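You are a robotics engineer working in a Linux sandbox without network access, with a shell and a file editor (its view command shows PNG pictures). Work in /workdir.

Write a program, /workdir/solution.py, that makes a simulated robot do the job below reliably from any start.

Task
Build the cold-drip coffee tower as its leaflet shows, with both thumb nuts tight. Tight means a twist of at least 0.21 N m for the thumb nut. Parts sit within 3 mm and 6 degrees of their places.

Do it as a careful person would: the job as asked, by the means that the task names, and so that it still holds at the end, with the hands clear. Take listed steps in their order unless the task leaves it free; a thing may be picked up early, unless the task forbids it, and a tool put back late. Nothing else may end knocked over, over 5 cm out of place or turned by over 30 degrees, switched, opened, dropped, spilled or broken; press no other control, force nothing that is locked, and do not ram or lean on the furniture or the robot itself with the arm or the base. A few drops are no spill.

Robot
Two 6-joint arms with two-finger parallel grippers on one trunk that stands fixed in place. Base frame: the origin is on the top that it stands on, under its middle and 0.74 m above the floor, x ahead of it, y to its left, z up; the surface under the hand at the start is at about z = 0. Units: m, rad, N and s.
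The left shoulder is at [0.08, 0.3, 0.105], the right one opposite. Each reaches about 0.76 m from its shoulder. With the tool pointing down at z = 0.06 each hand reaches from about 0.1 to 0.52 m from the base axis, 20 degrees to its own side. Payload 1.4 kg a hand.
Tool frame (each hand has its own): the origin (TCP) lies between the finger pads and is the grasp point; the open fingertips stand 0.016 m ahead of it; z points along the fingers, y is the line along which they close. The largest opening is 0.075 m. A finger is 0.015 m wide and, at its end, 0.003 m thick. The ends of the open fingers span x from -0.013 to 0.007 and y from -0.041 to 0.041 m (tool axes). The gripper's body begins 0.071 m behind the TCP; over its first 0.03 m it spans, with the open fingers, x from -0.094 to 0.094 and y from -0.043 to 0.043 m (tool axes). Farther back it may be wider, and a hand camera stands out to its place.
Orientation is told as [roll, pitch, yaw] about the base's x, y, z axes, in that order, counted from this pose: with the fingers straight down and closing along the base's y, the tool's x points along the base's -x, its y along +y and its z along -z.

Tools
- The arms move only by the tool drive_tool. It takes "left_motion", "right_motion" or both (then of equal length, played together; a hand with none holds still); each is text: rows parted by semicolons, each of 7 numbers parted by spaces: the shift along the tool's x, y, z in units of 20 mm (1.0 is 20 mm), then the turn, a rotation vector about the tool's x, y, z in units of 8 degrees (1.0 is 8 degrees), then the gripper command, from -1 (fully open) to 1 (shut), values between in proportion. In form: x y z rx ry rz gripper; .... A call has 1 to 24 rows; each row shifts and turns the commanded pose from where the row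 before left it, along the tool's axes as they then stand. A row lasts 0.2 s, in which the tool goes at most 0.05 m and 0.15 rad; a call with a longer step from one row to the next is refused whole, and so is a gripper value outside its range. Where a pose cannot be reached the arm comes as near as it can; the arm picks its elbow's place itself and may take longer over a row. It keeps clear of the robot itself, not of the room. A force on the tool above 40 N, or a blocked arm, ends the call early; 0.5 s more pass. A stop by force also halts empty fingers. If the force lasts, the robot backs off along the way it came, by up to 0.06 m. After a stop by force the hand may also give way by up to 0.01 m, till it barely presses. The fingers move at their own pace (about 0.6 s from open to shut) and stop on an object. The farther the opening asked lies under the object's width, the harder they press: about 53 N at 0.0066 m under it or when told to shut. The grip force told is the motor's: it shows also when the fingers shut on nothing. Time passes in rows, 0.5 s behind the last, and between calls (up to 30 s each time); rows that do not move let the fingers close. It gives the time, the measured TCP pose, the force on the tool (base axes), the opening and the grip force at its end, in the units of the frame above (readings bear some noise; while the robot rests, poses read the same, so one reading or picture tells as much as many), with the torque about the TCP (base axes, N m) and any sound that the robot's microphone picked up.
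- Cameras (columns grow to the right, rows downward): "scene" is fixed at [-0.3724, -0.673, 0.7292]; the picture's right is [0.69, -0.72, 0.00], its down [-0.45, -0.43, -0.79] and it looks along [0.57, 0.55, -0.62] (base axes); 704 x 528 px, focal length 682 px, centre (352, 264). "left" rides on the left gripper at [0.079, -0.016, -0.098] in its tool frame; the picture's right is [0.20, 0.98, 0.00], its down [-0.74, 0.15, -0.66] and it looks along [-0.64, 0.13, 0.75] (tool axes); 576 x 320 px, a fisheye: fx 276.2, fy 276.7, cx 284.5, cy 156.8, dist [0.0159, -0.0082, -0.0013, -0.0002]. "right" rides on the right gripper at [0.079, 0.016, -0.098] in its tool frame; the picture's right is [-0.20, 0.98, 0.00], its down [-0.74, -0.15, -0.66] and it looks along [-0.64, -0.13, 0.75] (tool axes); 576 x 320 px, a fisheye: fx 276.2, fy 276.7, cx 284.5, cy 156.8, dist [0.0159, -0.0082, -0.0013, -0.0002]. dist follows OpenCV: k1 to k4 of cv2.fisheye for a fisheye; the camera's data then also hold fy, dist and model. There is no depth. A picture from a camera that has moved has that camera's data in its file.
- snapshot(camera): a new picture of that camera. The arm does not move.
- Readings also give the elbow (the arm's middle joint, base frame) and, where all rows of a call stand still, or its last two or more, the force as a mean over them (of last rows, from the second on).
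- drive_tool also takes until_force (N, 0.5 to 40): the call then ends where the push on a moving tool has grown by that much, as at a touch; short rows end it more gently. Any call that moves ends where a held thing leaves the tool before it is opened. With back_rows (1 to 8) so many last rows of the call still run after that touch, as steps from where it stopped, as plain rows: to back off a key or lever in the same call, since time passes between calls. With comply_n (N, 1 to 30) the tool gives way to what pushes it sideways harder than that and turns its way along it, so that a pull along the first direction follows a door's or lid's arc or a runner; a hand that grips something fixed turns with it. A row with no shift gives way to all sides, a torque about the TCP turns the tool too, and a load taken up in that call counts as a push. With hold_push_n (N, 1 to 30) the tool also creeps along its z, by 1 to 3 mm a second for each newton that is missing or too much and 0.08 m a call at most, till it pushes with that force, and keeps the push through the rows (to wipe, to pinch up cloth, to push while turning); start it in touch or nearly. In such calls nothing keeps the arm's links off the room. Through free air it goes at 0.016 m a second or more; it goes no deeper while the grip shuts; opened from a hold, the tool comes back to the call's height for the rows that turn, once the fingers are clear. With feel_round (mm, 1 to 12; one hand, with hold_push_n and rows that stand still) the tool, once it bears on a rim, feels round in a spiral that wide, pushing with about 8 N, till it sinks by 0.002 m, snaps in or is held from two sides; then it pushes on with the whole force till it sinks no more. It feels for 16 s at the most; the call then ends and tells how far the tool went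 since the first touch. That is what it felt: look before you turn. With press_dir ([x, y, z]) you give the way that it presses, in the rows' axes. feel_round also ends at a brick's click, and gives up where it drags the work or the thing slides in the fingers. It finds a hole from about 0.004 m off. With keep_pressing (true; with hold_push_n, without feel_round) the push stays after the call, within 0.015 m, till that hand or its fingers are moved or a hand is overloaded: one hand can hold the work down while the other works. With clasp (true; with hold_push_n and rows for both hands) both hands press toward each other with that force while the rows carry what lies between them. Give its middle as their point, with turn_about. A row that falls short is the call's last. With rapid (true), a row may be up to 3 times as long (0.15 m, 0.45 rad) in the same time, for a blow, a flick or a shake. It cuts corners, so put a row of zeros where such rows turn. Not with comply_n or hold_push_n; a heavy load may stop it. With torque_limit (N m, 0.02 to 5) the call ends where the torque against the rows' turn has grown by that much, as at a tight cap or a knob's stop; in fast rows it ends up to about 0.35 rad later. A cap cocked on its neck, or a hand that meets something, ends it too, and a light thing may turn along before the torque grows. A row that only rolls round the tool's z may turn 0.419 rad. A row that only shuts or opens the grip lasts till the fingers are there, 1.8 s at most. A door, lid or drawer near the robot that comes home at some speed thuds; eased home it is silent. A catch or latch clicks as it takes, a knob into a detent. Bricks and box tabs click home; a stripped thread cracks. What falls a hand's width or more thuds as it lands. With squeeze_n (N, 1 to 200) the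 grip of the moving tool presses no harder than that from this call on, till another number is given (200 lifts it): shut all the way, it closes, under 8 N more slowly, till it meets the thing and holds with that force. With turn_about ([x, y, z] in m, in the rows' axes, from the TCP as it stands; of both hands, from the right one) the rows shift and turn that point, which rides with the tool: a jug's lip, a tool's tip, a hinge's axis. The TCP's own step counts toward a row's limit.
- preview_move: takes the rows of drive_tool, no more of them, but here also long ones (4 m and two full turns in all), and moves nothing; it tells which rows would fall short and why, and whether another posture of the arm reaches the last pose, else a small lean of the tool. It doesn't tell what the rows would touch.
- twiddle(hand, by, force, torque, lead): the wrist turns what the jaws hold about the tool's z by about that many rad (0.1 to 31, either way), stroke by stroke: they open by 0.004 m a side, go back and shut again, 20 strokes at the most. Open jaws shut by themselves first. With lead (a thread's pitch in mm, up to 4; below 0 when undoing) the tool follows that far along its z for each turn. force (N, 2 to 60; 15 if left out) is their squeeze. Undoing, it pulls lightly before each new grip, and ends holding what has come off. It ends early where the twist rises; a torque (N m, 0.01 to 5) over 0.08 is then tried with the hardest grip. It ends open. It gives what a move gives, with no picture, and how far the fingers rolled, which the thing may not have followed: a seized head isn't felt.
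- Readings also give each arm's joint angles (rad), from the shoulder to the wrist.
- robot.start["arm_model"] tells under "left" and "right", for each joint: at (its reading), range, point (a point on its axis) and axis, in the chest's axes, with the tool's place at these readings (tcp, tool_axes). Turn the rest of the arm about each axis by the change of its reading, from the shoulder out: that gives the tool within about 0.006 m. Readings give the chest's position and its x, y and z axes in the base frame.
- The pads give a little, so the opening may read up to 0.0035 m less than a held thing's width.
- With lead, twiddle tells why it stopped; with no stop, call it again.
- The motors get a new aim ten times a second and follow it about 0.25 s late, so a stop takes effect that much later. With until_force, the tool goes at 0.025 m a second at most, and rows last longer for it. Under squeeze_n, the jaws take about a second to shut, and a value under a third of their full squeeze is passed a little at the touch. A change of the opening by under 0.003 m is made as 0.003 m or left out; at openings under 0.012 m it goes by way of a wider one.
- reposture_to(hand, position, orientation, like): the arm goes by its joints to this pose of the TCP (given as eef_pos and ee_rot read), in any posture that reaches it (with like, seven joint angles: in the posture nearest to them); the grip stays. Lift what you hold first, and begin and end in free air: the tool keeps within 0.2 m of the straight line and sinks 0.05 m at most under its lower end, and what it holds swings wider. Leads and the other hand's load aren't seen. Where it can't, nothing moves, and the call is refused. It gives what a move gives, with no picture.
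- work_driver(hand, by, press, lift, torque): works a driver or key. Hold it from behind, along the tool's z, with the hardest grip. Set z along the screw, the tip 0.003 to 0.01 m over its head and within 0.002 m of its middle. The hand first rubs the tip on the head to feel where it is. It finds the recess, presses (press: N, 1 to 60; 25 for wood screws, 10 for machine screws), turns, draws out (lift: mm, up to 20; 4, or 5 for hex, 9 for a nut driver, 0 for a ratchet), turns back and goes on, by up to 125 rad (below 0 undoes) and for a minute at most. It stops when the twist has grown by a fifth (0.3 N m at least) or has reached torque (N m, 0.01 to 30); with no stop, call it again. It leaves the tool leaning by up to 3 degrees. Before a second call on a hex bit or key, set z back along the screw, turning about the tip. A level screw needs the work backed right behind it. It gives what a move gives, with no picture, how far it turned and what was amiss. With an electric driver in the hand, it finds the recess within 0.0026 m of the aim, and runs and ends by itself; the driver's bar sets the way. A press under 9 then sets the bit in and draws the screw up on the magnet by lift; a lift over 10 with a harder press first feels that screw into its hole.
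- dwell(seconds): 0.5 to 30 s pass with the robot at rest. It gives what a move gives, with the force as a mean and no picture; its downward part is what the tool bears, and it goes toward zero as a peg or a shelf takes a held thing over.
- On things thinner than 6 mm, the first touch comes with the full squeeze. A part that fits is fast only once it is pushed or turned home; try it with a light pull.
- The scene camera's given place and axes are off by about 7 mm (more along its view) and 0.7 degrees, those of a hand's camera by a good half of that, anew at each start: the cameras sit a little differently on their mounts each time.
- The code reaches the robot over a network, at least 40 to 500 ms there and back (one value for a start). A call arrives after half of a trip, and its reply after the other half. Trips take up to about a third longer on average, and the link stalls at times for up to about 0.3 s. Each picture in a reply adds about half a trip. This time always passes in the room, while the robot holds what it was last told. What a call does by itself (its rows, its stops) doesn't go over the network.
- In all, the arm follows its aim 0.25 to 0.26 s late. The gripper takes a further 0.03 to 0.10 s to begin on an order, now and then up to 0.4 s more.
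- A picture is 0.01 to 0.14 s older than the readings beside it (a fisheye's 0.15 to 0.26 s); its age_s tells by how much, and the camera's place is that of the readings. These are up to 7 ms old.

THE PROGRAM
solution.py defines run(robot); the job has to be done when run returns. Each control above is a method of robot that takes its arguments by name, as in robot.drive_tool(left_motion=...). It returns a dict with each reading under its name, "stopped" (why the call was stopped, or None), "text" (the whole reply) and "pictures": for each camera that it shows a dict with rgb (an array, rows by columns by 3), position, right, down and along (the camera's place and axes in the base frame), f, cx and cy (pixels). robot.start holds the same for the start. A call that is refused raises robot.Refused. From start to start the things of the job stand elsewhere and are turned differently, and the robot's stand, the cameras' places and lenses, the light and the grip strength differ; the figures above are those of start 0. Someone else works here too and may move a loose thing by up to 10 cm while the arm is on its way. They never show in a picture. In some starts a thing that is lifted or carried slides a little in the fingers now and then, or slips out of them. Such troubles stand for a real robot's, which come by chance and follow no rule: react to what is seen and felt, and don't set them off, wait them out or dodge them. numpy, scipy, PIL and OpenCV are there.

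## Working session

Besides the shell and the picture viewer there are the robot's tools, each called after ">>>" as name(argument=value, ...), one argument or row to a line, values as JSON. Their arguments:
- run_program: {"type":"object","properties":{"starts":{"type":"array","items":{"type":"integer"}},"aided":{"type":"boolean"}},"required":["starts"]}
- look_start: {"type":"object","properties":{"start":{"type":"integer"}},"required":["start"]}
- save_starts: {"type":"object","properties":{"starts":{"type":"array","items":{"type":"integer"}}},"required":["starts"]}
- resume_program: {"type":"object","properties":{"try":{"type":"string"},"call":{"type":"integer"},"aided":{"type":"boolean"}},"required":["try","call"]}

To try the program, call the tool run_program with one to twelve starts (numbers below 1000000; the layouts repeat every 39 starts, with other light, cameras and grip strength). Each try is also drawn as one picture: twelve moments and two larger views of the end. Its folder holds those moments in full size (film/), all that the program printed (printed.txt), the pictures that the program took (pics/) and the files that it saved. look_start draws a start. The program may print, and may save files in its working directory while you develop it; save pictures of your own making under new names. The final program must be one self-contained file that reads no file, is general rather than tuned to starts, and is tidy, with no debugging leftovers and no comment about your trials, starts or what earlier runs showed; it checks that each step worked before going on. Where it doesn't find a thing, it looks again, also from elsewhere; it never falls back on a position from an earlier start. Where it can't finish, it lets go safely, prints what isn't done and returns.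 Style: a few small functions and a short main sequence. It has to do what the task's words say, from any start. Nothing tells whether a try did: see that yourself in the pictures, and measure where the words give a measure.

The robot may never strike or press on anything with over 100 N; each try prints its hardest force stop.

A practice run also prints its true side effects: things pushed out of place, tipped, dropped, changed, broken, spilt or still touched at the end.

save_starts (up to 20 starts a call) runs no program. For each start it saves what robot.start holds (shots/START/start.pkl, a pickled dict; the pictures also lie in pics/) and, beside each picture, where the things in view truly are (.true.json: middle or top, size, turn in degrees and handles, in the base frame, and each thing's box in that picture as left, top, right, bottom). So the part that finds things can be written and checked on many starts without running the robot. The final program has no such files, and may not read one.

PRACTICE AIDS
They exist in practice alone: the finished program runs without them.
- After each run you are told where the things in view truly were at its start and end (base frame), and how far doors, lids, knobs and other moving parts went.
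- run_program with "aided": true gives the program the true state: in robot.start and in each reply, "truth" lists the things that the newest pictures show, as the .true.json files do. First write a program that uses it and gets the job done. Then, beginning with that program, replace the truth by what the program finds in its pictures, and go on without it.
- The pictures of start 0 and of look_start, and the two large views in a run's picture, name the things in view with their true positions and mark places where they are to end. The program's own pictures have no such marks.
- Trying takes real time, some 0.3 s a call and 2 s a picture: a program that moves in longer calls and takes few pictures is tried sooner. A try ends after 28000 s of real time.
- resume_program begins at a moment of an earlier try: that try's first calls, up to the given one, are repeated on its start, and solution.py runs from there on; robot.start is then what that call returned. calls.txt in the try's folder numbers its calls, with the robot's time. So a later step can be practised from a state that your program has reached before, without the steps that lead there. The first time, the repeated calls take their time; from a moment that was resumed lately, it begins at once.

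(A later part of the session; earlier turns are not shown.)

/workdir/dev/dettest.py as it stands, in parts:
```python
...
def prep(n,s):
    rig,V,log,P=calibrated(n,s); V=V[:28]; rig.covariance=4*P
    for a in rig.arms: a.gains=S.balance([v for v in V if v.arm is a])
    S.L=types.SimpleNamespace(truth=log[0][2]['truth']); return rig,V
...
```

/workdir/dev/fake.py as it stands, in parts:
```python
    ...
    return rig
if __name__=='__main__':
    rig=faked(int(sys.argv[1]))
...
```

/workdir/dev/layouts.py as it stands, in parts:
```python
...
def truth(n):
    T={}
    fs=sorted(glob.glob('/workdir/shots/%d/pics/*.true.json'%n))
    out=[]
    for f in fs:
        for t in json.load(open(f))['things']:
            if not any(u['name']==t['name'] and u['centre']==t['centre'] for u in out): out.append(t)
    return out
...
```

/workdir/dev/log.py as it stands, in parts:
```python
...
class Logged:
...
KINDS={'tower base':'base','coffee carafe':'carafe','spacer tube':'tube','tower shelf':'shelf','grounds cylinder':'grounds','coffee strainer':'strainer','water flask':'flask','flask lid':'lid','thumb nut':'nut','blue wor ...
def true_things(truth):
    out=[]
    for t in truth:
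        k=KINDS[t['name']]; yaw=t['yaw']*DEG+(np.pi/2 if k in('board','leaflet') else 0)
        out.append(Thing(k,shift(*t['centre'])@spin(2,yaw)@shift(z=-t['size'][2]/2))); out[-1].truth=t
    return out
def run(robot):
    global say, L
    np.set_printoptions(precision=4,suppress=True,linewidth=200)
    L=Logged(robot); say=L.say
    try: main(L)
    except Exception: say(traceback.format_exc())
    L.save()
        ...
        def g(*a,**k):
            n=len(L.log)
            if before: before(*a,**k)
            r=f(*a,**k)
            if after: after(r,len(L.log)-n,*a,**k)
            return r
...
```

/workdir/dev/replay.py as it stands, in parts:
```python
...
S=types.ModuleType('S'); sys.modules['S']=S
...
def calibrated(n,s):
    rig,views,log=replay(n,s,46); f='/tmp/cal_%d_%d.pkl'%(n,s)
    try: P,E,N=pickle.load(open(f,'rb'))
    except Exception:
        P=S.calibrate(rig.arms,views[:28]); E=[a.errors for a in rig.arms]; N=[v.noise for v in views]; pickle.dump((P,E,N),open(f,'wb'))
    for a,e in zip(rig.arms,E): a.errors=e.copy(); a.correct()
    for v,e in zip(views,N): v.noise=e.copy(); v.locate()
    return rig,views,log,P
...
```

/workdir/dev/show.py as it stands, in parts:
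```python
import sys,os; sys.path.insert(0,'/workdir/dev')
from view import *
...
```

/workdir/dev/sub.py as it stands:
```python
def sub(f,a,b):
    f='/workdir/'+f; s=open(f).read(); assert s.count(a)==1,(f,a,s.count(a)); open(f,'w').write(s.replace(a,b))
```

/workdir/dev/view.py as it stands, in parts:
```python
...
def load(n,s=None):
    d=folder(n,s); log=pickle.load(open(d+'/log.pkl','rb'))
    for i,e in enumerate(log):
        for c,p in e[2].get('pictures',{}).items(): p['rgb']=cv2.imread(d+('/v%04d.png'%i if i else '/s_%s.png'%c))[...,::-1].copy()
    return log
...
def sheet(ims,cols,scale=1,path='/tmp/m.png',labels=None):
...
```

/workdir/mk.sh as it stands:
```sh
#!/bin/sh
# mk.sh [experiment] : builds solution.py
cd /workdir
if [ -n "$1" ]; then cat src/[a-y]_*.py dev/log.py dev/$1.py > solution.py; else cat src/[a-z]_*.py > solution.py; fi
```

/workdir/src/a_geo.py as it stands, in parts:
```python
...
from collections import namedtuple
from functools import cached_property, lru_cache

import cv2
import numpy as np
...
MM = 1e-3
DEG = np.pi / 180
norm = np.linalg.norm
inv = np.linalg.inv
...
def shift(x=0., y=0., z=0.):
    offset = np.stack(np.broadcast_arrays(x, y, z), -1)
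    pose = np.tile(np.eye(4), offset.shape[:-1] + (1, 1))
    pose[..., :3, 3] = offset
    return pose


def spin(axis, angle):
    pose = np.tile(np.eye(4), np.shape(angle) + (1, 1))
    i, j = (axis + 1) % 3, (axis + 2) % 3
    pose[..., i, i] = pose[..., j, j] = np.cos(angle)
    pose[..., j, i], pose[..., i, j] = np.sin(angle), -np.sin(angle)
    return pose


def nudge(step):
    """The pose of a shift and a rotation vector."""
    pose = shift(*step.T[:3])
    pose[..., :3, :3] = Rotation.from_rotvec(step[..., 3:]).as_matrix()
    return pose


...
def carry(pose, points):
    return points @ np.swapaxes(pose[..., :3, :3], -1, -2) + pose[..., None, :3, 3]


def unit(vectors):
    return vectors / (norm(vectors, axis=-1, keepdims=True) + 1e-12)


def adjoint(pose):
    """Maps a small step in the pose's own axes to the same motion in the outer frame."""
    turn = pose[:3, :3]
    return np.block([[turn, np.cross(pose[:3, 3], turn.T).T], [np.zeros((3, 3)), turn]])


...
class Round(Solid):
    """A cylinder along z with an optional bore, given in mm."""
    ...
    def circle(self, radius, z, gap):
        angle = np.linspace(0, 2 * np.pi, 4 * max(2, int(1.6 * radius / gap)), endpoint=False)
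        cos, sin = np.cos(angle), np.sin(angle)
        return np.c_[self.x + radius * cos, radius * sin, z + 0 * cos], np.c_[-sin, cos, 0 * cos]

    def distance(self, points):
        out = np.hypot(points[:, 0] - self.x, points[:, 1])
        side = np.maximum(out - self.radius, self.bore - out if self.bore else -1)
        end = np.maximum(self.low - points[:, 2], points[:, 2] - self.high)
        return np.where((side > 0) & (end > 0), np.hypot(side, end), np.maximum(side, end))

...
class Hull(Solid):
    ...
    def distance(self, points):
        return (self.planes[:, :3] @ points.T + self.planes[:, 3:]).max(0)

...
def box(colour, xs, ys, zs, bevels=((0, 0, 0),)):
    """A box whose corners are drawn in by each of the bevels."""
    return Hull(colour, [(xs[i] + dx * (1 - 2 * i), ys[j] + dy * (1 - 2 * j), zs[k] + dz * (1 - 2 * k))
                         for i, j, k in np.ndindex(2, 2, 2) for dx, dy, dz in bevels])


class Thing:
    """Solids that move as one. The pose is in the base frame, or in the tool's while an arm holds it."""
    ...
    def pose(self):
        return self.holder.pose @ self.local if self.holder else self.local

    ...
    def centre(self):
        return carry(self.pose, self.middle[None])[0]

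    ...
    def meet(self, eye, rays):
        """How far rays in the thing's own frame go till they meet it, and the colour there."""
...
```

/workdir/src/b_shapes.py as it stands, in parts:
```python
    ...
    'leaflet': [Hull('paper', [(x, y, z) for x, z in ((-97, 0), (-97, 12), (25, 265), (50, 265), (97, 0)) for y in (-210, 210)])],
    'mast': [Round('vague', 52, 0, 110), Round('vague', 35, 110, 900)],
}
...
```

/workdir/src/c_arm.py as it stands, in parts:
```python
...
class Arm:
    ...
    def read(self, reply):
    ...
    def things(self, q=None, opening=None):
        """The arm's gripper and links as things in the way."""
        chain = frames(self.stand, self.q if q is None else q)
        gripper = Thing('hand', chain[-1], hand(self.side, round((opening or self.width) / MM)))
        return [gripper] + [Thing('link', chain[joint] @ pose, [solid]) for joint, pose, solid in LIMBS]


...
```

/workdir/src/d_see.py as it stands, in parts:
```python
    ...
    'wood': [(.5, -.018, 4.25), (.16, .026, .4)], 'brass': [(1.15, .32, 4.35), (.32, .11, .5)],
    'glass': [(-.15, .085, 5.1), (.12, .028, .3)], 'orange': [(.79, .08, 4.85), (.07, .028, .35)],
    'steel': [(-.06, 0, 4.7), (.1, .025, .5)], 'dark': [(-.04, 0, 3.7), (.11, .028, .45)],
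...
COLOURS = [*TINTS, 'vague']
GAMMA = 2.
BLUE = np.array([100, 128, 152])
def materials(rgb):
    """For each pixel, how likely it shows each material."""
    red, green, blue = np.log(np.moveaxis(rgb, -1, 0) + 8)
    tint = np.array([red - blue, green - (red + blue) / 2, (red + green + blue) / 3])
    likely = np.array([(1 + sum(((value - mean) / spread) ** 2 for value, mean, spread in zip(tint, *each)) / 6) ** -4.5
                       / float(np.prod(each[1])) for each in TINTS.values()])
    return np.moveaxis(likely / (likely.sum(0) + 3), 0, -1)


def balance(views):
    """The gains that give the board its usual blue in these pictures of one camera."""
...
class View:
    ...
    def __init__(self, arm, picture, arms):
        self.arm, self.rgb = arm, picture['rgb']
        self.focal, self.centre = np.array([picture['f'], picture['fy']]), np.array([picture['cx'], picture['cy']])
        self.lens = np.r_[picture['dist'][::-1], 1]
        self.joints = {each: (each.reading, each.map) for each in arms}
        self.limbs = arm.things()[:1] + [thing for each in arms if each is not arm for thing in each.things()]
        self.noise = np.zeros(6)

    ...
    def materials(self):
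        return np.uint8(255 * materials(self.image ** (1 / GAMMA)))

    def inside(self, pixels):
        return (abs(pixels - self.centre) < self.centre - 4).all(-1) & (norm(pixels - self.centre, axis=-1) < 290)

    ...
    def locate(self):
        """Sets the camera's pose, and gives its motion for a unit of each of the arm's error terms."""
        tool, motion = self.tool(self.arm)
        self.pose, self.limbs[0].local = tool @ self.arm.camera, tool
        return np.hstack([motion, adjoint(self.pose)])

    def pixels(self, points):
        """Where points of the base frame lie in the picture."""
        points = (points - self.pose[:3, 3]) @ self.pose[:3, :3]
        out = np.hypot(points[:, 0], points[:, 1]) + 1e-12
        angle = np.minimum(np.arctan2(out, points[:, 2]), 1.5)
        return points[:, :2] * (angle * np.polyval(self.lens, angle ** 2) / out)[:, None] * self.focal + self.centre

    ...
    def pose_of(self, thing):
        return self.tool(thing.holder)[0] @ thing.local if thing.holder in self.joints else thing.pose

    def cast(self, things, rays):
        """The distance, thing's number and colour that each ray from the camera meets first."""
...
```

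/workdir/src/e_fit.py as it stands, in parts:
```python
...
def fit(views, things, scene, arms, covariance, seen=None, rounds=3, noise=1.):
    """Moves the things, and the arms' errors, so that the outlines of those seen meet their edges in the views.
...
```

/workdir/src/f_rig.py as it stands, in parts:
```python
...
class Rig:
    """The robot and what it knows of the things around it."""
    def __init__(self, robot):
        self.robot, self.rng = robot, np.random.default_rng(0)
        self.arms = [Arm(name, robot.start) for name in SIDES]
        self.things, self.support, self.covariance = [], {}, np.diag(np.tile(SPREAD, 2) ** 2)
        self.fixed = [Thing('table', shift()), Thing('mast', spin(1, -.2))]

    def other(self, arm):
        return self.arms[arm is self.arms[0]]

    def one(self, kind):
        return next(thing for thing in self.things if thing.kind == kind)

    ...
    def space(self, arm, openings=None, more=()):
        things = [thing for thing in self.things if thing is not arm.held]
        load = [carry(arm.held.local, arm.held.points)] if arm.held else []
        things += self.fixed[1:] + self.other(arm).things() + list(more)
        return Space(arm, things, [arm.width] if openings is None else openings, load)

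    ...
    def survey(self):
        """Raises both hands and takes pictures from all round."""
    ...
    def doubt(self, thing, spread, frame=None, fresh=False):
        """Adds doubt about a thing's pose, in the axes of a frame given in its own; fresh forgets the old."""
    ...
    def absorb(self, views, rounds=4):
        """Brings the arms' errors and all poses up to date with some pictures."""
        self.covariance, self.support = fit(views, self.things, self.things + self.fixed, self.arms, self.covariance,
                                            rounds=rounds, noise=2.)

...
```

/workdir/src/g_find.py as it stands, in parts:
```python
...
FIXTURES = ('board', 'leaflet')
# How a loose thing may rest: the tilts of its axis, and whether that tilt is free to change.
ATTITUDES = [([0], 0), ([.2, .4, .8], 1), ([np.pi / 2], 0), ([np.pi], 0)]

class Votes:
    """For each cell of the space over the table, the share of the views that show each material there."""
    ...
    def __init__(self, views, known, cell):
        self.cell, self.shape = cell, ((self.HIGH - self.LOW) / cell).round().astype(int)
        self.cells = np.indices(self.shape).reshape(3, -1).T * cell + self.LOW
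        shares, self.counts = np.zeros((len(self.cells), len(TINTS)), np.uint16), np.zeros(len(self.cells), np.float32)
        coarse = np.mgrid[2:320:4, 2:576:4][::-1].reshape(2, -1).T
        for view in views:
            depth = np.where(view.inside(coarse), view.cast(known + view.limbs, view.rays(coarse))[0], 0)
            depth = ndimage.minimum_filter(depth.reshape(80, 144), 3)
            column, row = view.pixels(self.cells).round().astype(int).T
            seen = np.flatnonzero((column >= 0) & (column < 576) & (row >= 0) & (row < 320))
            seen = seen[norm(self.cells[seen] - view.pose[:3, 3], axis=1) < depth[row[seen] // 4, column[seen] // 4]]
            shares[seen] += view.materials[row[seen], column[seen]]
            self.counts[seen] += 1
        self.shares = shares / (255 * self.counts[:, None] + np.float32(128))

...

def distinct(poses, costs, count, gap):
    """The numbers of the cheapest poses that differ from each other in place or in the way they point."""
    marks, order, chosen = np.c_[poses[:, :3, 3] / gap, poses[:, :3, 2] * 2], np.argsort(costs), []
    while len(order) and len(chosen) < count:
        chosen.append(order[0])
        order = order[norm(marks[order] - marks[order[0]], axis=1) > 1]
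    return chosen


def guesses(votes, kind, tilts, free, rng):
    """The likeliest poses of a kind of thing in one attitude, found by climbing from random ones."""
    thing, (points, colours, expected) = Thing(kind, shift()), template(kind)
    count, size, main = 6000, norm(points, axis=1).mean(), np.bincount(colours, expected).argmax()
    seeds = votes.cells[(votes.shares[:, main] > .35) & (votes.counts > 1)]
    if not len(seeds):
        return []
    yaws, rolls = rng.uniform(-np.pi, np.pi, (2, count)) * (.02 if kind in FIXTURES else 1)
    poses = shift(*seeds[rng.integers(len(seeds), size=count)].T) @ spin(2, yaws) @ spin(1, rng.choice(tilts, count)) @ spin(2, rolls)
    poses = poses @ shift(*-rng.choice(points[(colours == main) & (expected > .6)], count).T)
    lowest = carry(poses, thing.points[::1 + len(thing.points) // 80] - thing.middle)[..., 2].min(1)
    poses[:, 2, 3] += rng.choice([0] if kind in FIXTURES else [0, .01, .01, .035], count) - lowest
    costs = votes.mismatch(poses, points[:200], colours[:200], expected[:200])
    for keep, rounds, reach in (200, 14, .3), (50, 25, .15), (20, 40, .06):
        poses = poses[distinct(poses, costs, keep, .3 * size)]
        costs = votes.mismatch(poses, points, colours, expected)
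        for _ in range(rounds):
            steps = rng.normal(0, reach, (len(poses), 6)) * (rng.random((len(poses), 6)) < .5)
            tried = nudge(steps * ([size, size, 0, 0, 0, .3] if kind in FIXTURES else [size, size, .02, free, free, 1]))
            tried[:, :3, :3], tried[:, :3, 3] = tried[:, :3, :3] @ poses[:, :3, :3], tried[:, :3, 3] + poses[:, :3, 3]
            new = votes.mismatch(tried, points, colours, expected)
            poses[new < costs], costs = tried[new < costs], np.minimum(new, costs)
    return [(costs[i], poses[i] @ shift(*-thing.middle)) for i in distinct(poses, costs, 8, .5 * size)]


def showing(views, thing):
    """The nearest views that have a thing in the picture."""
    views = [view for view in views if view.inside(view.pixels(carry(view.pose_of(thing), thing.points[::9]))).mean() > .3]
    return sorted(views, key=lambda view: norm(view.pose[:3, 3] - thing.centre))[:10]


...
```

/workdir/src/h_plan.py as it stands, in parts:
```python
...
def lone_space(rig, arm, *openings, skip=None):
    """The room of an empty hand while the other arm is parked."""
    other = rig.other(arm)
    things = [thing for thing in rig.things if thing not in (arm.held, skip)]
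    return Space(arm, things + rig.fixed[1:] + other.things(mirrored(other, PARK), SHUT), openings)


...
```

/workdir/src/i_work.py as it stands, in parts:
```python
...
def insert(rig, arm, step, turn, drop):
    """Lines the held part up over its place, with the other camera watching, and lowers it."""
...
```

```bash
cd /workdir; python3 - <<'E'
import sys; sys.path.insert(0,'/workdir/dev')
from dettest import *
rig,V=prep(8,2)
# ground-plane mosaics near the robot at z=0.0 from the best views
ims=[]
for side in (1,-1):
  c=np.array([[.06,.3*side,.02]]); vs=[v for v in V if v.inside(v.pixels(c))[0]]
  print(side,[v.i for v in vs])
  for v in vs[:3]:
    m=cv2.resize((255*(v.rgb/255.)**.7).astype('u1'),None,fx=1,fy=1)
    for x in np.arange(-.04,.21,.02):
      for y in np.arange(-.14,.141,.02):
        p=v.pixels(np.array([[x,.3*side+y,0]]))[0]
        cv2.circle(m,tuple(p.round().astype(int)),1+(abs(y)<.001 or abs(x-.1)<.001),(255,0,0),-1)
    ims.append(np.ascontiguousarray(m[::-1,::-1]))
sheet(ims,3)
E
```

```text
1 [12, 15, 18, 30, 33, 36, 39, 43]
-1 [13, 16, 19, 21, 22, 31, 34, 37, 40, 42]
```

View /tmp/m.png

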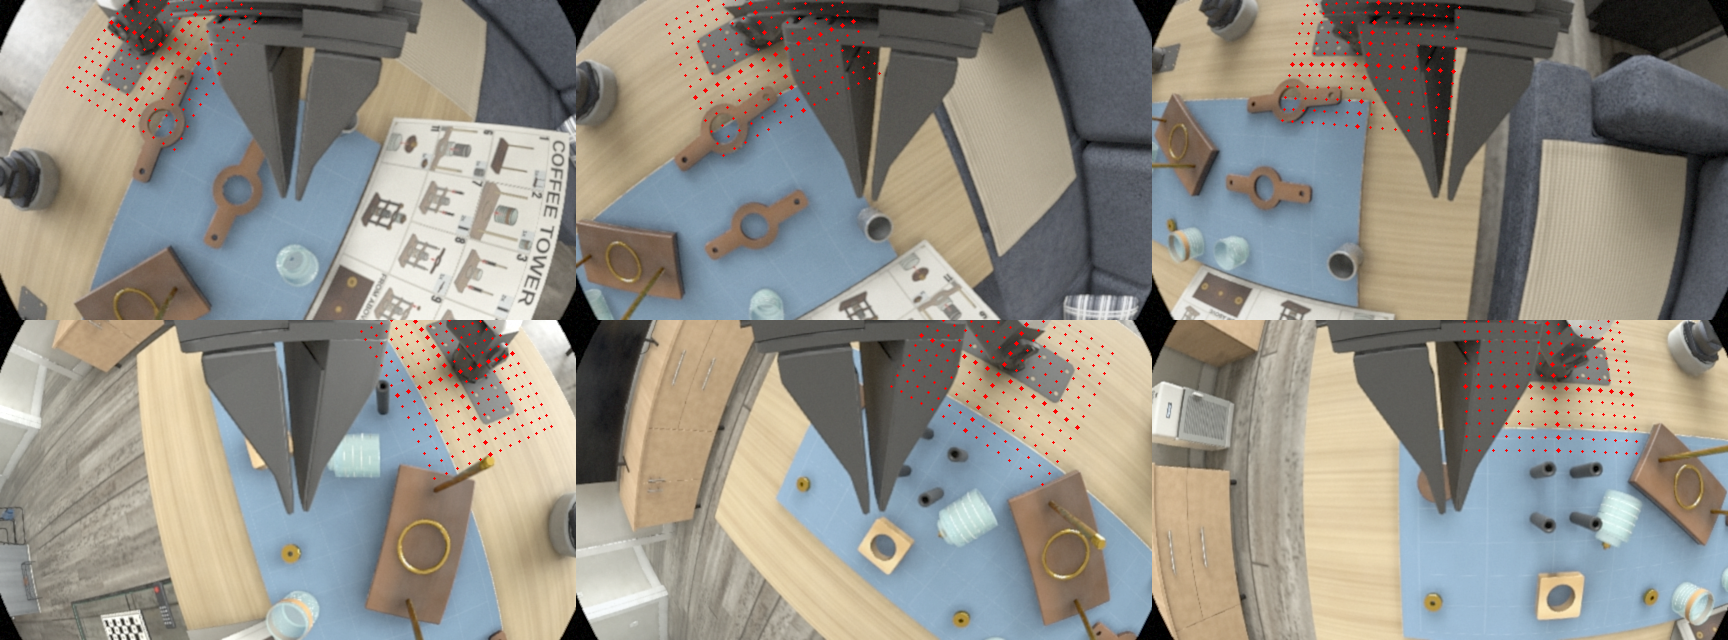

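```bash
cd /workdir; cat > /tmp/ed.py <<'E'
import sys; sys.path.insert(0,'/workdir/dev')
from sub import sub
sub('src/b_shapes.py',"    'mast': [Round","    'foot': [box('vague', (-42, 42), (-104, 104), (0, 22)), Round('vague', 48, 22, 140)],\n    'mast': [Round")
sub('src/d_see.py',"'orange': [(.79, .08, 4.85), (.07, .028, .35)]","'orange': [(.74, .087, 5.), (.09, .024, .32)]")
sub('src/d_see.py',"""    return np.moveaxis(likely / (likely.sum(0) + 3), 0, -1)
""","""    likely /= likely.sum(0) + 3
    for material, like, part in ALIKE:
        likely[COLOURS.index(material)] += part * likely[COLOURS.index(like)] * (1 - likely[COLOURS.index(material)])
    return np.moveaxis(likely, 0, -1)
""")
sub('src/d_see.py',"GAMMA = 2.","ALIKE = [('steel', 'dark', .7), ('dark', 'steel', .3), ('glass', 'paper', .3)]\nGAMMA = 2.")
sub('src/d_see.py',"self.limbs = arm.things()[:1] + [thing for each in arms if each is not arm for thing in each.things()]","self.limbs = arm.things()[:3] + [thing for each in arms if each is not arm for thing in each.things()]")
sub('src/f_rig.py',"""        self.fixed = [Thing('table', shift()), Thing('mast', spin(1, -.2))]""","""        self.mast = Thing('mast', spin(1, -.2))
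        self.fixed = [Thing('table', shift()), self.mast] + [Thing('foot', shift(.06, .3 * side)) for side in (1, -1)]""")
sub('src/f_rig.py',"things += self.fixed[1:] + self.other","things += [self.mast] + self.other")
sub('src/h_plan.py',"things + rig.fixed[1:] + other","things + [rig.mast] + other")
s=open('/workdir/src/g_find.py').read()
s=s[:s.index('def showing')]
s=s.replace("""# How a loose thing may rest: the tilts of its axis, and whether that tilt is free to change.
ATTITUDES = [([0], 0), ([.2, .4, .8], 1), ([np.pi / 2], 0), ([np.pi], 0)]""","""# Things that look the same upside down.
EVEN = ('tube', 'shelf')
# How a loose thing may rest: the tilts of its axis, and whether that tilt is free to change.
ATTITUDES = [([0], 0), ([.2, .4, .8], 1), ([np.pi / 2], 0), ([np.pi], 0)]
POSTURES = {'board': 1, 'leaflet': 1, 'base': 2, 'shelf': 2, 'tube': 3}""")
s+='''def showing(views, thing, scene):
    """The nearest views in which a thing is mostly in sight."""
    def share(view):
        points = carry(inv(view.pose) @ view.pose_of(thing), thing.points[::1 + len(thing.points) // 40])
        free = view.cast(scene + view.limbs, unit(points))[0] > norm(points, axis=1) - .01
        return (free & view.inside(view.pixels(carry(view.pose, points)))).mean()

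    views = sorted(views, key=lambda view: norm(view.pose[:3, 3] - thing.centre))
    return list(islice((view for view in views if share(view) > (.2 if thing.kind in FIXTURES else .45)), 9))


def explained(views, thing, scene):
    """By how much area, on average over the views, a thing makes the pictures look more as they do."""
    gains = [0]
    for view in views:
        spots = view.pixels(carry(view.pose_of(thing), thing.points))
        low, high = np.maximum(spots.min(0), 0).astype(int), np.minimum(spots.max(0) + 1, [576, 320]).astype(int)
        stride = 1 + int(np.prod(np.maximum(high - low, 0)) ** .5 / 50)
        pixels = np.mgrid[low[0]:high[0]:stride, low[1]:high[1]:stride].reshape(2, -1).T
        rays = view.rays(pixels)
        (reach, _, colour), (behind, _, usual) = view.cast([thing], rays), view.cast(scene + view.limbs, rays)
        shown = (reach < behind + .002) & view.inside(pixels)
        likely = np.c_[view.materials[pixels[shown, 1], pixels[shown, 0]] / 255, np.full(shown.sum(), .2)]
        rows = np.arange(len(likely))
        gains.append((likely[rows, colour[shown]] - likely[rows, usual[shown]]) @ (reach[shown] * stride / view.focal[0]) ** 2)
    return sum(gains) / (len(views) + .5)


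def plausible(thing, scene):
    """1 for a thing that rests upright on others; less if it hovers, sinks into them or is upside down."""
    gap = min(other.distance(carry(thing.pose, thing.points)).min() for other in scene)
    return (.3 + .7 * np.exp(-(gap / .007) ** 4)) * (.75 if thing.pose[2, 2] < -.5 else 1)


class Guess:
    """A thing fitted alone to the views, starting from a pose, with a score for how well it accounts for them."""

    def __init__(self, kind, pose, views, scene, level=False):
        self.thing = thing = Thing(kind, pose)
        self.views, self.support = showing(views, thing, scene), 0
        spread = [8, 8, .1, .01, .01, 1.5] if kind in FIXTURES else [3, 3, .2, .05, .05, 5] if level else [3, 3, 3, 5, 5, 5]
        root = adjoint(shift(*thing.middle)) * np.multiply(spread, [MM] * 3 + [DEG] * 3)
        if self.views:
            count, support = fit(self.views, [thing], scene, [], root @ root.T, rounds=4, noise=2.)[1][thing]
            self.support = support * count / (count + 20) * (1.08 if level else 1)
        self.rate(scene)

    def rate(self, scene):
        self.score = self.support * plausible(self.thing, scene) * explained(self.views, self.thing, scene)


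def levelled(thing, scene):
    """The pose of a nearly upright thing when it stands level on what is under its middle."""
    x, y, z = thing.centre
    heights = [z - other.meet(carry(inv(other.pose), np.array([[x, y, z]]))[0], -other.pose[2:3, :3])[0][0] for other in scene]
    return shift(x, y, max(0, *heights)) @ spin(2, np.arctan2(thing.pose[1, 0], thing.pose[0, 0])) @ shift(*-thing.middle * [1, 1, 0])


def polished(best, scene, rng):
    """The best of a guess and of fits that start near it."""
    kind, middle = best.thing.kind, shift(*best.thing.middle)
    for _ in range(8):
        step = rng.normal(0, [.015, .015, 0, 0, 0, .03] if kind in FIXTURES else [.003, .003, .002, .1, .1, .05])
        best = max(best, Guess(kind, best.thing.pose @ middle @ nudge(step) @ inv(middle), best.views, scene), key=lambda guess: guess.score)
    if best.thing.pose[2, 2] > .97:
        best = max(best, Guess(kind, levelled(best.thing, scene), best.views, scene, True), key=lambda guess: guess.score)
    return best


def find(rig, views, kinds, cell=.004, hints=()):
    """Looks in the views for a thing of each of the kinds, also at hinted poses; gives the kinds not found."""
    for view in views:
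        view.locate()
    scene, kinds = rig.things + rig.fixed, list(kinds)
    votes = Votes(views, [thing for thing in scene if thing.kind not in ('table', 'board')], cell)
    options = [Guess(kind, pose, views, scene) for kind, pose in hints]
    for kind in sorted(set(kinds)):
        found = [guess for attitude in ATTITUDES[:POSTURES.get(kind)] for guess in guesses(votes, kind, *attitude, rig.rng)]
        options += [Guess(kind, pose, views, scene) for cost, pose in found if cost < min(cost for cost, _ in found) + .25]
    while options:
        best = max(options, key=lambda guess: guess.score)
        options.remove(best)
        best = polished(best, scene, rig.rng) if best.score > 0 else best
        rig.guesses = getattr(rig, 'guesses', []) + [best]  # DEV
        if best.support > .3 and best.score > 0:
            kinds.remove(best.thing.kind)
            rig.doubt(best.thing, (8, 8, .1, .01, .01, 1) if best.thing.kind in FIXTURES else (2, 2, .7, 1, 1, 2))
            scene = rig.things + rig.fixed
            options = [guess for guess in options if guess.thing.kind in kinds]
            for guess in options:
                if norm(guess.thing.centre - best.thing.centre) < .2:
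                    guess.rate(scene)
    return kinds
'''
open('/workdir/src/g_find.py','w').write(s)
sub('src/a_geo.py',"from functools import cached_property, lru_cache\n","from functools import cached_property, lru_cache\nfrom itertools import islice\n")
E
python3 /tmp/ed.py
cat > dev/dettest.py <<'E'
import sys; sys.path.insert(0,'/workdir/dev')
from replay import *
def prep(n,s):
    rig,V,log,P=calibrated(n,s); V=V[:28]; rig.covariance=4*P
    for a in rig.arms: a.gains=S.balance([v for v in V if v.arm is a])
    S.L=types.SimpleNamespace(truth=[t for e in log[:46] for t in e[2].get('truth',[])][::-1]); return rig,V
def err(t):
    T=[u for u in S.L.truth if S.KINDS[u['name']]==t.kind]
    if not T: return 999,0
    u=min(T,key=lambda u:S.norm(t.centre-u['centre'])); return S.norm(t.centre-u['centre'])*1e3,np.degrees(np.arccos(min(1,t.pose[2,2])))-u['tilt']
if __name__=='__main__':
  for a in sys.argv[1:]:
    rig,V=prep(*map(int,a.split(':'))); t0=time.time()
    miss=S.find(rig,V,['board'],.008); rig.absorb(V,6)
    miss+=S.find(rig,V,['leaflet','base'],.008)
    miss+=S.find(rig,V,[s.kind for s in S.STEPS])
    print(a,'%.0fs'%(time.time()-t0),'MISSING' if miss else '',miss,' | '.join('%s%s %.2f %d v%d e%d t%d'%('' if g.thing in rig.things else '-',g.thing.kind[:5],g.support,g.score*1e6,len(g.views),*err(g.thing)) for g in rig.guesses[:24]))
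    rig.absorb(V,4); print('   after:',' '.join('%s %.1f/%.0f/%.2f'%(t.kind[:3],*err(t),rig.support[t][1]) for t in rig.things),flush=True)
E
export OMP_NUM_THREADS=1 OPENBLAS_NUM_THREADS=1; (python3 dev/dettest.py 8:2 8:9 > /tmp/d1.txt 2>&1 & python3 dev/dettest.py 8:17 8:22 > /tmp/d2.txt 2>&1; wait); cat /tmp/d1.txt /tmp/d2.txt
```

```text
8:2 171s  [] board 0.36 29105 v8 e2 t0 | leafl 0.56 25368 v9 e3 t0 | base 0.69 10518 v8 e3 t0 | shelf 0.87 3285 v8 e6 t0 | shelf 0.79 3042 v8 e7 t0 | flask 0.64 1857 v9 e2 t0 | groun 0.67 1609 v9 e4 t0 | caraf 0.59 1433 v9 e3 t0 | lid 0.66 988 v9 e2 t0 | strai 0.55 665 v9 e7 t0 | tube 0.82 337 v9 e1 t0 | tube 0.82 312 v9 e0 t0 | nut 0.79 295 v9 e2 t0 | tube 0.85 283 v9 e1 t0 | tube 0.86 253 v9 e1 t0 | nut 0.79 259 v6 e2 t0
   after: boa 2.7/0/0.71 lea 3.7/0/0.55 bas 3.7/0/0.66 she 6.4/0/0.83 she 7.2/0/0.74 fla 2.1/0/0.69 gro 5.3/1/0.67 car 3.9/1/0.59 lid 3.1/0/0.65 str 7.8/1/0.56 tub 1.6/0/0.84 tub 0.9/0/0.83 nut 2.9/0/0.73 tub 1.8/0/0.83 tub 1.1/0/0.84 nut 2.4/0/0.69
Traceback (most recent call last):
  File "/workdir/dev/dettest.py", line 14, in <module>
    miss=S.find(rig,V,['board'],.008); rig.absorb(V,6)
                                       ~~~~~~~~~~^^^^^
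  File "/workdir/src/f_rig.py", line 161, in absorb
    self.covariance, self.support = fit(views, self.things, self.things + self.fixed, self.arms, self.covariance,
                                    ~~~^^^^^^^^^^^^^^^^^^^^^^^^^^^^^^^^^^^^^^^^^^^^^^^^^^^^^^^^^^^^^^^^^^^^^^^^^^
  File "/workdir/src/e_fit.py", line 91, in fit
    outline = Outline(view, seen, scene)
  File "/workdir/src/e_fit.py", line 18, in __init__
    lines = np.vstack(lines)
ValueError: need at least one array to concatenate
8:17 164s  [] board 0.32 24367 v9 e8 t0 | leafl 0.59 25155 v9 e13 t0 | base 0.81 13137 v8 e7 t0 | shelf 0.87 3544 v9 e6 t0 | shelf 0.81 3422 v9 e6 t0 | flask 0.73 2532 v8 e9 t0 | caraf 0.63 1918 v8 e8 t0 | lid 0.76 1192 v8 e10 t0 | groun 0.56 1044 v7 e5 t-3 | strai 0.65 832 v9 e8 t0 | tube 0.86 347 v9 e9 t0 | tube 0.82 355 v8 e9 t0 | tube 0.84 329 v8 e8 t0 | nut 0.73 303 v9 e8 t0 | tube 0.86 285 v9 e9 t0 | nut 0.84 294 v8 e11 t0
   after: boa 8.0/0/0.74 lea 13.0/0/0.59 bas 7.1/0/0.77 she 6.5/0/0.82 she 6.8/0/0.78 fla 9.5/1/0.73 car 8.5/1/0.65 lid 10.8/0/0.73 gro 5.8/-3/0.59 str 8.2/0/0.64 tub 9.7/0/0.85 tub 9.2/0/0.83 tub 8.5/0/0.84 nut 8.8/0/0.72 tub 9.2/0/0.85 nut 11.8/0/0.79
8:22 118s  [] board 0.30 24707 v8 e10 t0 | leafl 0.58 29478 v9 e20 t0 | base 0.67 9150 v8 e7 t0 | shelf 0.85 3746 v9 e12 t0 | shelf 0.66 2852 v7 e12 t0 | flask 0.75 2483 v9 e11 t0 | groun 0.70 1490 v9 e10 t0 | lid 0.71 1160 v8 e8 t0 | strai 0.63 907 v9 e11 t0 | tube 0.78 349 v9 e7 t0 | -caraf 0.27 363 v8 e18 t70 | tube 0.75 303 v9 e7 t0 | caraf 0.30 262 v8 e14 t139 | tube 0.82 271 v9 e7 t0 | nut 0.72 238 v8 e5 t0 | nut 0.70 225 v9 e7 t0 | tube 0.81 184 v8 e6 t0
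   after: boa 10.0/0/0.72 lea 18.7/0/0.56 bas 8.1/-0/0.68 she 12.3/0/0.81 she 11.9/1/0.68 fla 11.1/1/0.73 gro 10.6/1/0.69 lid 8.0/0/0.69 str 12.2/0/0.62 tub 7.5/0/0.83 tub 7.2/0/0.79 car 14.1/139/0.28 tub 7.1/0/0.81 nut 5.6/0/0.71 nut 7.6/0/0.74 tub 6.5/0/0.81
```

```bash
cd /workdir; export OMP_NUM_THREADS=1 OPENBLAS_NUM_THREADS=1; python3 - <<'E'
import sys; sys.path.insert(0,'/workdir/dev')
from dettest import *
rig,V=prep(8,22)
T=S.true_things(S.L.truth[::-1][:16]); c=[t for t in T if t.kind=='carafe'][0]; print(c.truth)
vs=S.showing(V,c,rig.fixed); ims=[]
for v in vs:
    p=v.pixels(c.centre[None])[0].astype(int); m=np.pad(v.rgb,((60,60),(60,60),(0,0)))[p[1]:p[1]+120,p[0]:p[0]+120]
    ims.append(cv2.resize(np.ascontiguousarray(m[::-1,::-1]),None,fx=2.5,fy=2.5,interpolation=cv2.INTER_CUBIC))
sheet(ims,5)
E
```

```text
{'name': 'coffee carafe', 'centre': [0.38, 0.534, 0.04], 'size': [0.058, 0.058, 0.066], 'yaw': 104.0, 'tilt': 19, 'foot_top_z': [-0.002, 0.082]}
```

View /tmp/m.png

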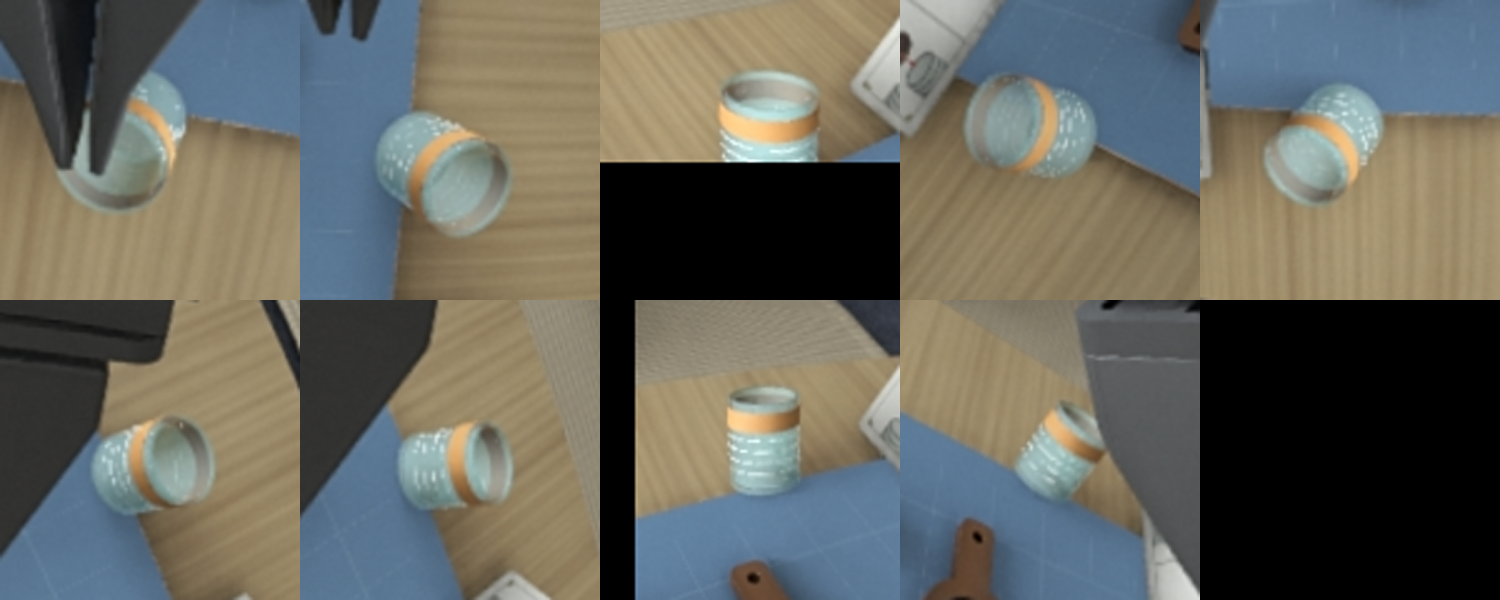

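```bash
cd /workdir; export OMP_NUM_THREADS=1 OPENBLAS_NUM_THREADS=1; python3 - <<'E'
import sys; sys.path.insert(0,'/workdir/dev')
from dettest import *
import cProfile,pstats
rig,V=prep(8,22)
S.find(rig,V,['board'],.008); rig.absorb(V,6); [v.locate() for v in V]
scene=rig.things+rig.fixed
votes=S.Votes(V,[t for t in scene if t.kind not in('table','board')],.004)
def go():
  for j,att in enumerate(S.ATTITUDES):
    for c,p in S.guesses(votes,'carafe',*att,rig.rng):
        t=S.Thing('carafe',p); e=err(t)
        if e[0]<40: g=S.Guess('carafe',p,V,scene); print(j,'%.2f'%c,'e%d t%d'%e,'-> %.2f %d'%(g.support,g.score*1e6),'e%d t%d'%err(g.thing))
        else: print(j,'%.2f'%c,end='; ')
cProfile.run('go()','/tmp/p'); pstats.Stats('/tmp/p').sort_stats('cumtime').print_stats(18)
c=np.array([[.38,.534,.04]])
for v in V:
    p=v.pixels(c)
    if v.inside(p)[0]: x,y=p[0].astype(int); print(v.i,v.materials[y-5:y+5,x-5:x+5].mean((0,1)).round())
E
```

```text
0 0.12; 0 0.16; 0 0.18; 0 0.27; 0 0.30; 0 0.30; 0 0.32 e26 t-18 -> 0.65 1266 e14 t0
0 0.33 e17 t-19 -> 0.65 1265 e14 t0
1 0.11; 1 0.13; 1 0.13; 1 0.15; 1 0.15; 1 0.16; 1 0.17; 1 0.20; 2 0.20; 2 0.21; 2 0.22; 2 0.24; 2 0.24; 2 0.24; 2 0.25 e24 t71 -> 0.26 296 e18 t74
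2 0.25; 3 0.11; 3 0.16; 3 0.17; 3 0.18; 3 0.21; 3 0.28; 3 0.28 e20 t160 -> 0.41 125 e24 t147
3 0.30; Mon Dec 28 22:15:28 2026    /tmp/p

         873729 function calls (868845 primitive calls) in 4.128 seconds

   Ordered by: cumulative time
   List reduced from 245 to 18 due to restriction <18>

   ncalls  tottime  percall  cumtime  percall filename:lineno(function)
        1    0.000    0.000    4.127    4.127 {built-in method builtins.exec}
        1    0.000    0.000    4.127    4.127 <string>:1(<module>)
        1    0.001    0.001    4.127    4.127 <stdin>:8(go)
        4    0.124    0.031    2.187    0.547 /workdir/src/g_find.py:68(guesses)
        4    0.001    0.000    1.900    0.475 /workdir/src/g_find.py:130(__init__)
        4    0.037    0.009    1.612    0.403 /workdir/src/e_fit.py:70(fit)
      332    0.848    0.003    1.524    0.005 /workdir/src/g_find.py:32(mismatch)
      144    0.032    0.000    1.246    0.009 /workdir/src/e_fit.py:8(__init__)
      420    0.100    0.000    0.932    0.002 /workdir/src/d_see.py:94(cast)
      288    0.007    0.000    0.794    0.003 /workdir/src/e_fit.py:39(sides)
     5724    0.269    0.000    0.726    0.000 /workdir/src/a_geo.py:241(meet)
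     2840    0.363    0.000    0.374    0.000 /workdir/src/a_geo.py:61(carry)
       16    0.191    0.012    0.329    0.021 /workdir/src/g_find.py:59(distinct)
      144    0.042    0.000    0.270    0.002 /workdir/src/e_fit.py:45(search)
    17382    0.250    0.000    0.250    0.000 {method 'reduce' of 'numpy.ufunc' objects}
      432    0.015    0.000    0.233    0.001 /workdir/src/a_geo.py:168(edges)


6 [  0.  38.   0.   0. 171.   1.   4.   1.  41.]
9 [  0.  36.   0.   0. 162.  24.   3.   1.  30.]
15 [  0.  83.   0.   0.  31. 103.   2.   1.  40.]
18 [  0.  40.   0.   0. 171.  18.   2.   1.  24.]
21 [  0.  47.   0.   0. 170.   9.   2.   1.  20.]
24 [  0.  52.   0.   0. 113.  55.   3.   1.  31.]
27 [ 0. 83.  0.  0. 49. 85.  2.  1. 41.]
30 [  0.  14.   0.   0. 212.   0.   3.   1.  18.]
33 [ 0. 97.  0.  0. 56. 75.  1.  0. 25.]
37 [  0.  66.   2.   0. 105.   6.   5.   2.  88.]
40 [  0.  54.   1.   0. 131.   6.   4.   2.  69.]
43 [  0.  19.   0.   0. 146.   0.   6.   2. 106.]
```

```bash
cd /workdir; cat > /tmp/ed.py <<'E'
import sys; sys.path.insert(0,'/workdir/dev')
from sub import sub
s=open('/workdir/src/g_find.py').read()
a,b=s.index('def distinct'),s.index('def guesses')
s=s[:a]+'''def distinct(poses, costs, count, gap):
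    """The numbers of cheap poses that differ in place or in the way they point, with not too many in one place."""
    costs, chosen = costs.copy(), []
    while len(chosen) < count and costs.min() < np.inf:
        chosen.append(costs.argmin())
        turned, away = norm(poses[:, :3, 2:] - poses[chosen[-1], :3, 2:], axis=1).T * [[2], [1 / gap]]
        costs += np.where(np.hypot(turned, away) < 1, np.inf, (away < 4) * .6 / count)
    return chosen


'''+s[b:]
s=s.replace("for i in distinct(poses, costs, 8, .5 * size)]","for i in distinct(poses, costs, 7, .5 * size)]")
s=s.replace("cost < min(cost for cost, _ in found) + .25]","cost < min(cost for cost, _ in found) + .27]")
s=s.replace("    for _ in range(8):\n        step = rng","    for _ in range(6):\n        if best.support > .72:\n            break\n        step = rng")
s=s.replace("def find(rig, views, kinds, cell=.004, hints=()):","def find(rig, views, kinds, need, hints=()):")
s=s.replace("    votes = Votes(views, [thing for thing in scene if thing.kind not in ('table', 'board')], cell)","    cell = .008 if set(kinds) <= {'base', *FIXTURES} else .0045\n    votes = Votes(views, [thing for thing in scene if thing.kind not in ('table', 'board')], cell)")
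s=s.replace("best = polished(best, scene, rig.rng) if best.score > 0 else best","best = polished(best, scene, rig.rng) if best.support > .6 * need and best.score > 0 else best")
s=s.replace("best.support > .3 and","best.support > need and")
s=s.replace("reshape(3, -1).T * cell + self.LOW\n","reshape(3, -1).T * cell + self.LOW\n")
open('/workdir/src/g_find.py','w').write(s)
sub('dev/dettest.py',"""    miss=S.find(rig,V,['board'],.008); rig.absorb(V,6)
    miss+=S.find(rig,V,['leaflet','base'],.008)
    miss+=S.find(rig,V,[s.kind for s in S.STEPS])
""","""    S.find(rig,V,['board'],.1); rig.absorb(V,6); miss=[]
    for kinds in ['leaflet','base'],[s.kind for s in S.STEPS]:
        for need in .48,.35:
            if kinds: kinds=S.find(rig,V,kinds,need); miss.append(kinds)
""")
sub('dev/dettest.py',"""    print(a,'%.0fs'%(time.time()-t0),'MISSING' if miss else '',miss,' | '.join('%s%s %.2f %d v%d e%d t%d'%('' if g.thing in rig.things else '-',g.thing.kind[:5],g.support,g.score*1e6,len(g.views),*err(g.thing)) for g in rig.guesses[:24]))
    rig.absorb(V,4); print('   after:',' '.join('%s %.1f/%.0f/%.2f'%(t.kind[:3],*err(t),rig.support[t][1]) for t in rig.things),flush=True)""",
"""    rig.absorb(V,4); P=[t for t in rig.things if t.kind not in S.FIXTURES and err(t)[0]<900]
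    D=np.array([min([np.array(u['centre'])-t.centre for u in S.L.truth if S.KINDS[u['name']]==t.kind],key=S.norm) for t in P]); C=np.array([t.centre for t in P])
    A=np.vstack([np.c_[np.eye(3),np.cross(c,np.eye(3))] for c in C]); w=np.ones(len(A))
    for _ in range(5): x=np.linalg.lstsq(A*w[:,None],D.ravel()*w,rcond=None)[0]; R=(D.ravel()-A@x).reshape(-1,3); w=np.repeat(1/np.hypot(.002,S.norm(R,axis=1)),3)
    G={g.thing:g for g in rig.guesses}; lo=min(P,key=lambda t:G[t].support)
    print(a,'%.0fs'%(time.time()-t0),'n%d'%len(rig.things),'2nd',[m for m in miss if m],'gauge %.0f'%(S.norm(D,axis=1).mean()*1e3),'low',lo.kind,'%.2f'%G[lo].support,'leaf %.0f'%err(rig.one('leaflet'))[0],'false %.2f'%max([g.support for g in rig.guesses if g.thing not in rig.things and err(g.thing)[0]>20],default=0),
          ' '.join('%s e%.0f t%.0f s%.2f'%(t.kind,S.norm(r)*1e3,err(t)[1],G[t].support) for t,r in zip(P,R) if S.norm(r)>.003 or abs(err(t)[1])>3),flush=True)
    os.makedirs('/workdir/found',exist_ok=True); pickle.dump(([(t.kind,t.pose) for t in rig.things],[x.errors for x in rig.arms]),open('/workdir/found/%s.pkl'%a.split(':')[1],'wb'))""")
sub('dev/dettest.py',"import sys;","import sys,os;")
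E
python3 /tmp/ed.py; cat > dev/x5.py <<'E'
def main(robot):
    Rig(robot).survey()
E
./mk.sh x5; export OMP_NUM_THREADS=1 OPENBLAS_NUM_THREADS=1; nohup python3 dev/dettest.py 8:22 8:9 11:35 11:0 11:12 > /tmp/d1.txt 2>&1 &
python3 - <<'E'
import pickle,glob,numpy as np
for d in sorted(glob.glob('/workdir/runs/0[01]*/log.pkl')):
    try: log=pickle.load(open(d,'rb'))
    except Exception as e: continue
    T0=log[0][2].get('truth')
    if not T0: continue
    seen=set()
    for i,e in enumerate(log):
        for t in e[2].get('truth') or []:
            c=[u for u in T0 if u['name']==t['name']]
            if c and t['name'] not in seen:
                dd=min(np.linalg.norm(np.subtract(u['centre'],t['centre'])) for u in c)
                if dd>.008: seen.add(t['name']); print(d[14:25],i,t['name'],round(dd,3),t['centre'][2],end='; ')
    print()
E
sed -n 1,40p runs/012_start0/out.txt | cut -c1-220 | tail -22
```

```text
012_start0/ 59 coffee carafe 0.352 0.29; 
012_start35 57 coffee carafe 0.028 0.071; 012_start35 103 spacer tube 0.036 0.086; 012_start35 205 tower shelf 0.029 0.044; 012_start35 242 grounds cylinder 0.033 0.07; 012_start35 292 coffee strainer 0.033 0.066; 
013_start12 58 thumb nut 0.03 0.047; 
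013_start35 58 thumb nut 0.031 0.048; 
[69 t=134 r=348]    # reposture_to ['stops so far: 1']
[69 t=134 r=348] Traceback (most recent call last):
  File "solution.py", line 1225, in run
    try: main(L)
         ~~~~^^^
  File "solution.py", line 1283, in main
    checkpoint(rig,i); mount(rig,step)
                       ~~~~~^^^^^^^^^^
  File "solution.py", line 1193, in mount
    put(rig, grasp.arm, step, grasp.width)
    ~~~^^^^^^^^^^^^^^^^^^^^^^^^^^^^^^^^^^^
  File "solution.py", line 1183, in put
    insert(rig, arm, step, spins[costs.argmin()], drops[costs.argmin()])
    ~~~~~~^^^^^^^^^^^^^^^^^^^^^^^^^^^^^^^^^^^^^^^^^^^^^^^^^^^^^^^^^^^^^^
  File "solution.py", line 1243, in g
    r=f(*a,**k)
  File "solution.py", line 1149, in insert
    rig.creep(arm, tool(rim + .003), carry(part(rim + .003), fitting(step)), tolerance)
    ~~~~~~~~~^^^^^^^^^^^^^^^^^^^^^^^^^^^^^^^^^^^^^^^^^^^^^^^^^^^^^^^^^^^^^^^^^^^^^^^^^^
  File "solution.py", line 1243, in g
    r=f(*a,**k)
  File "solution.py", line 883, in creep
```

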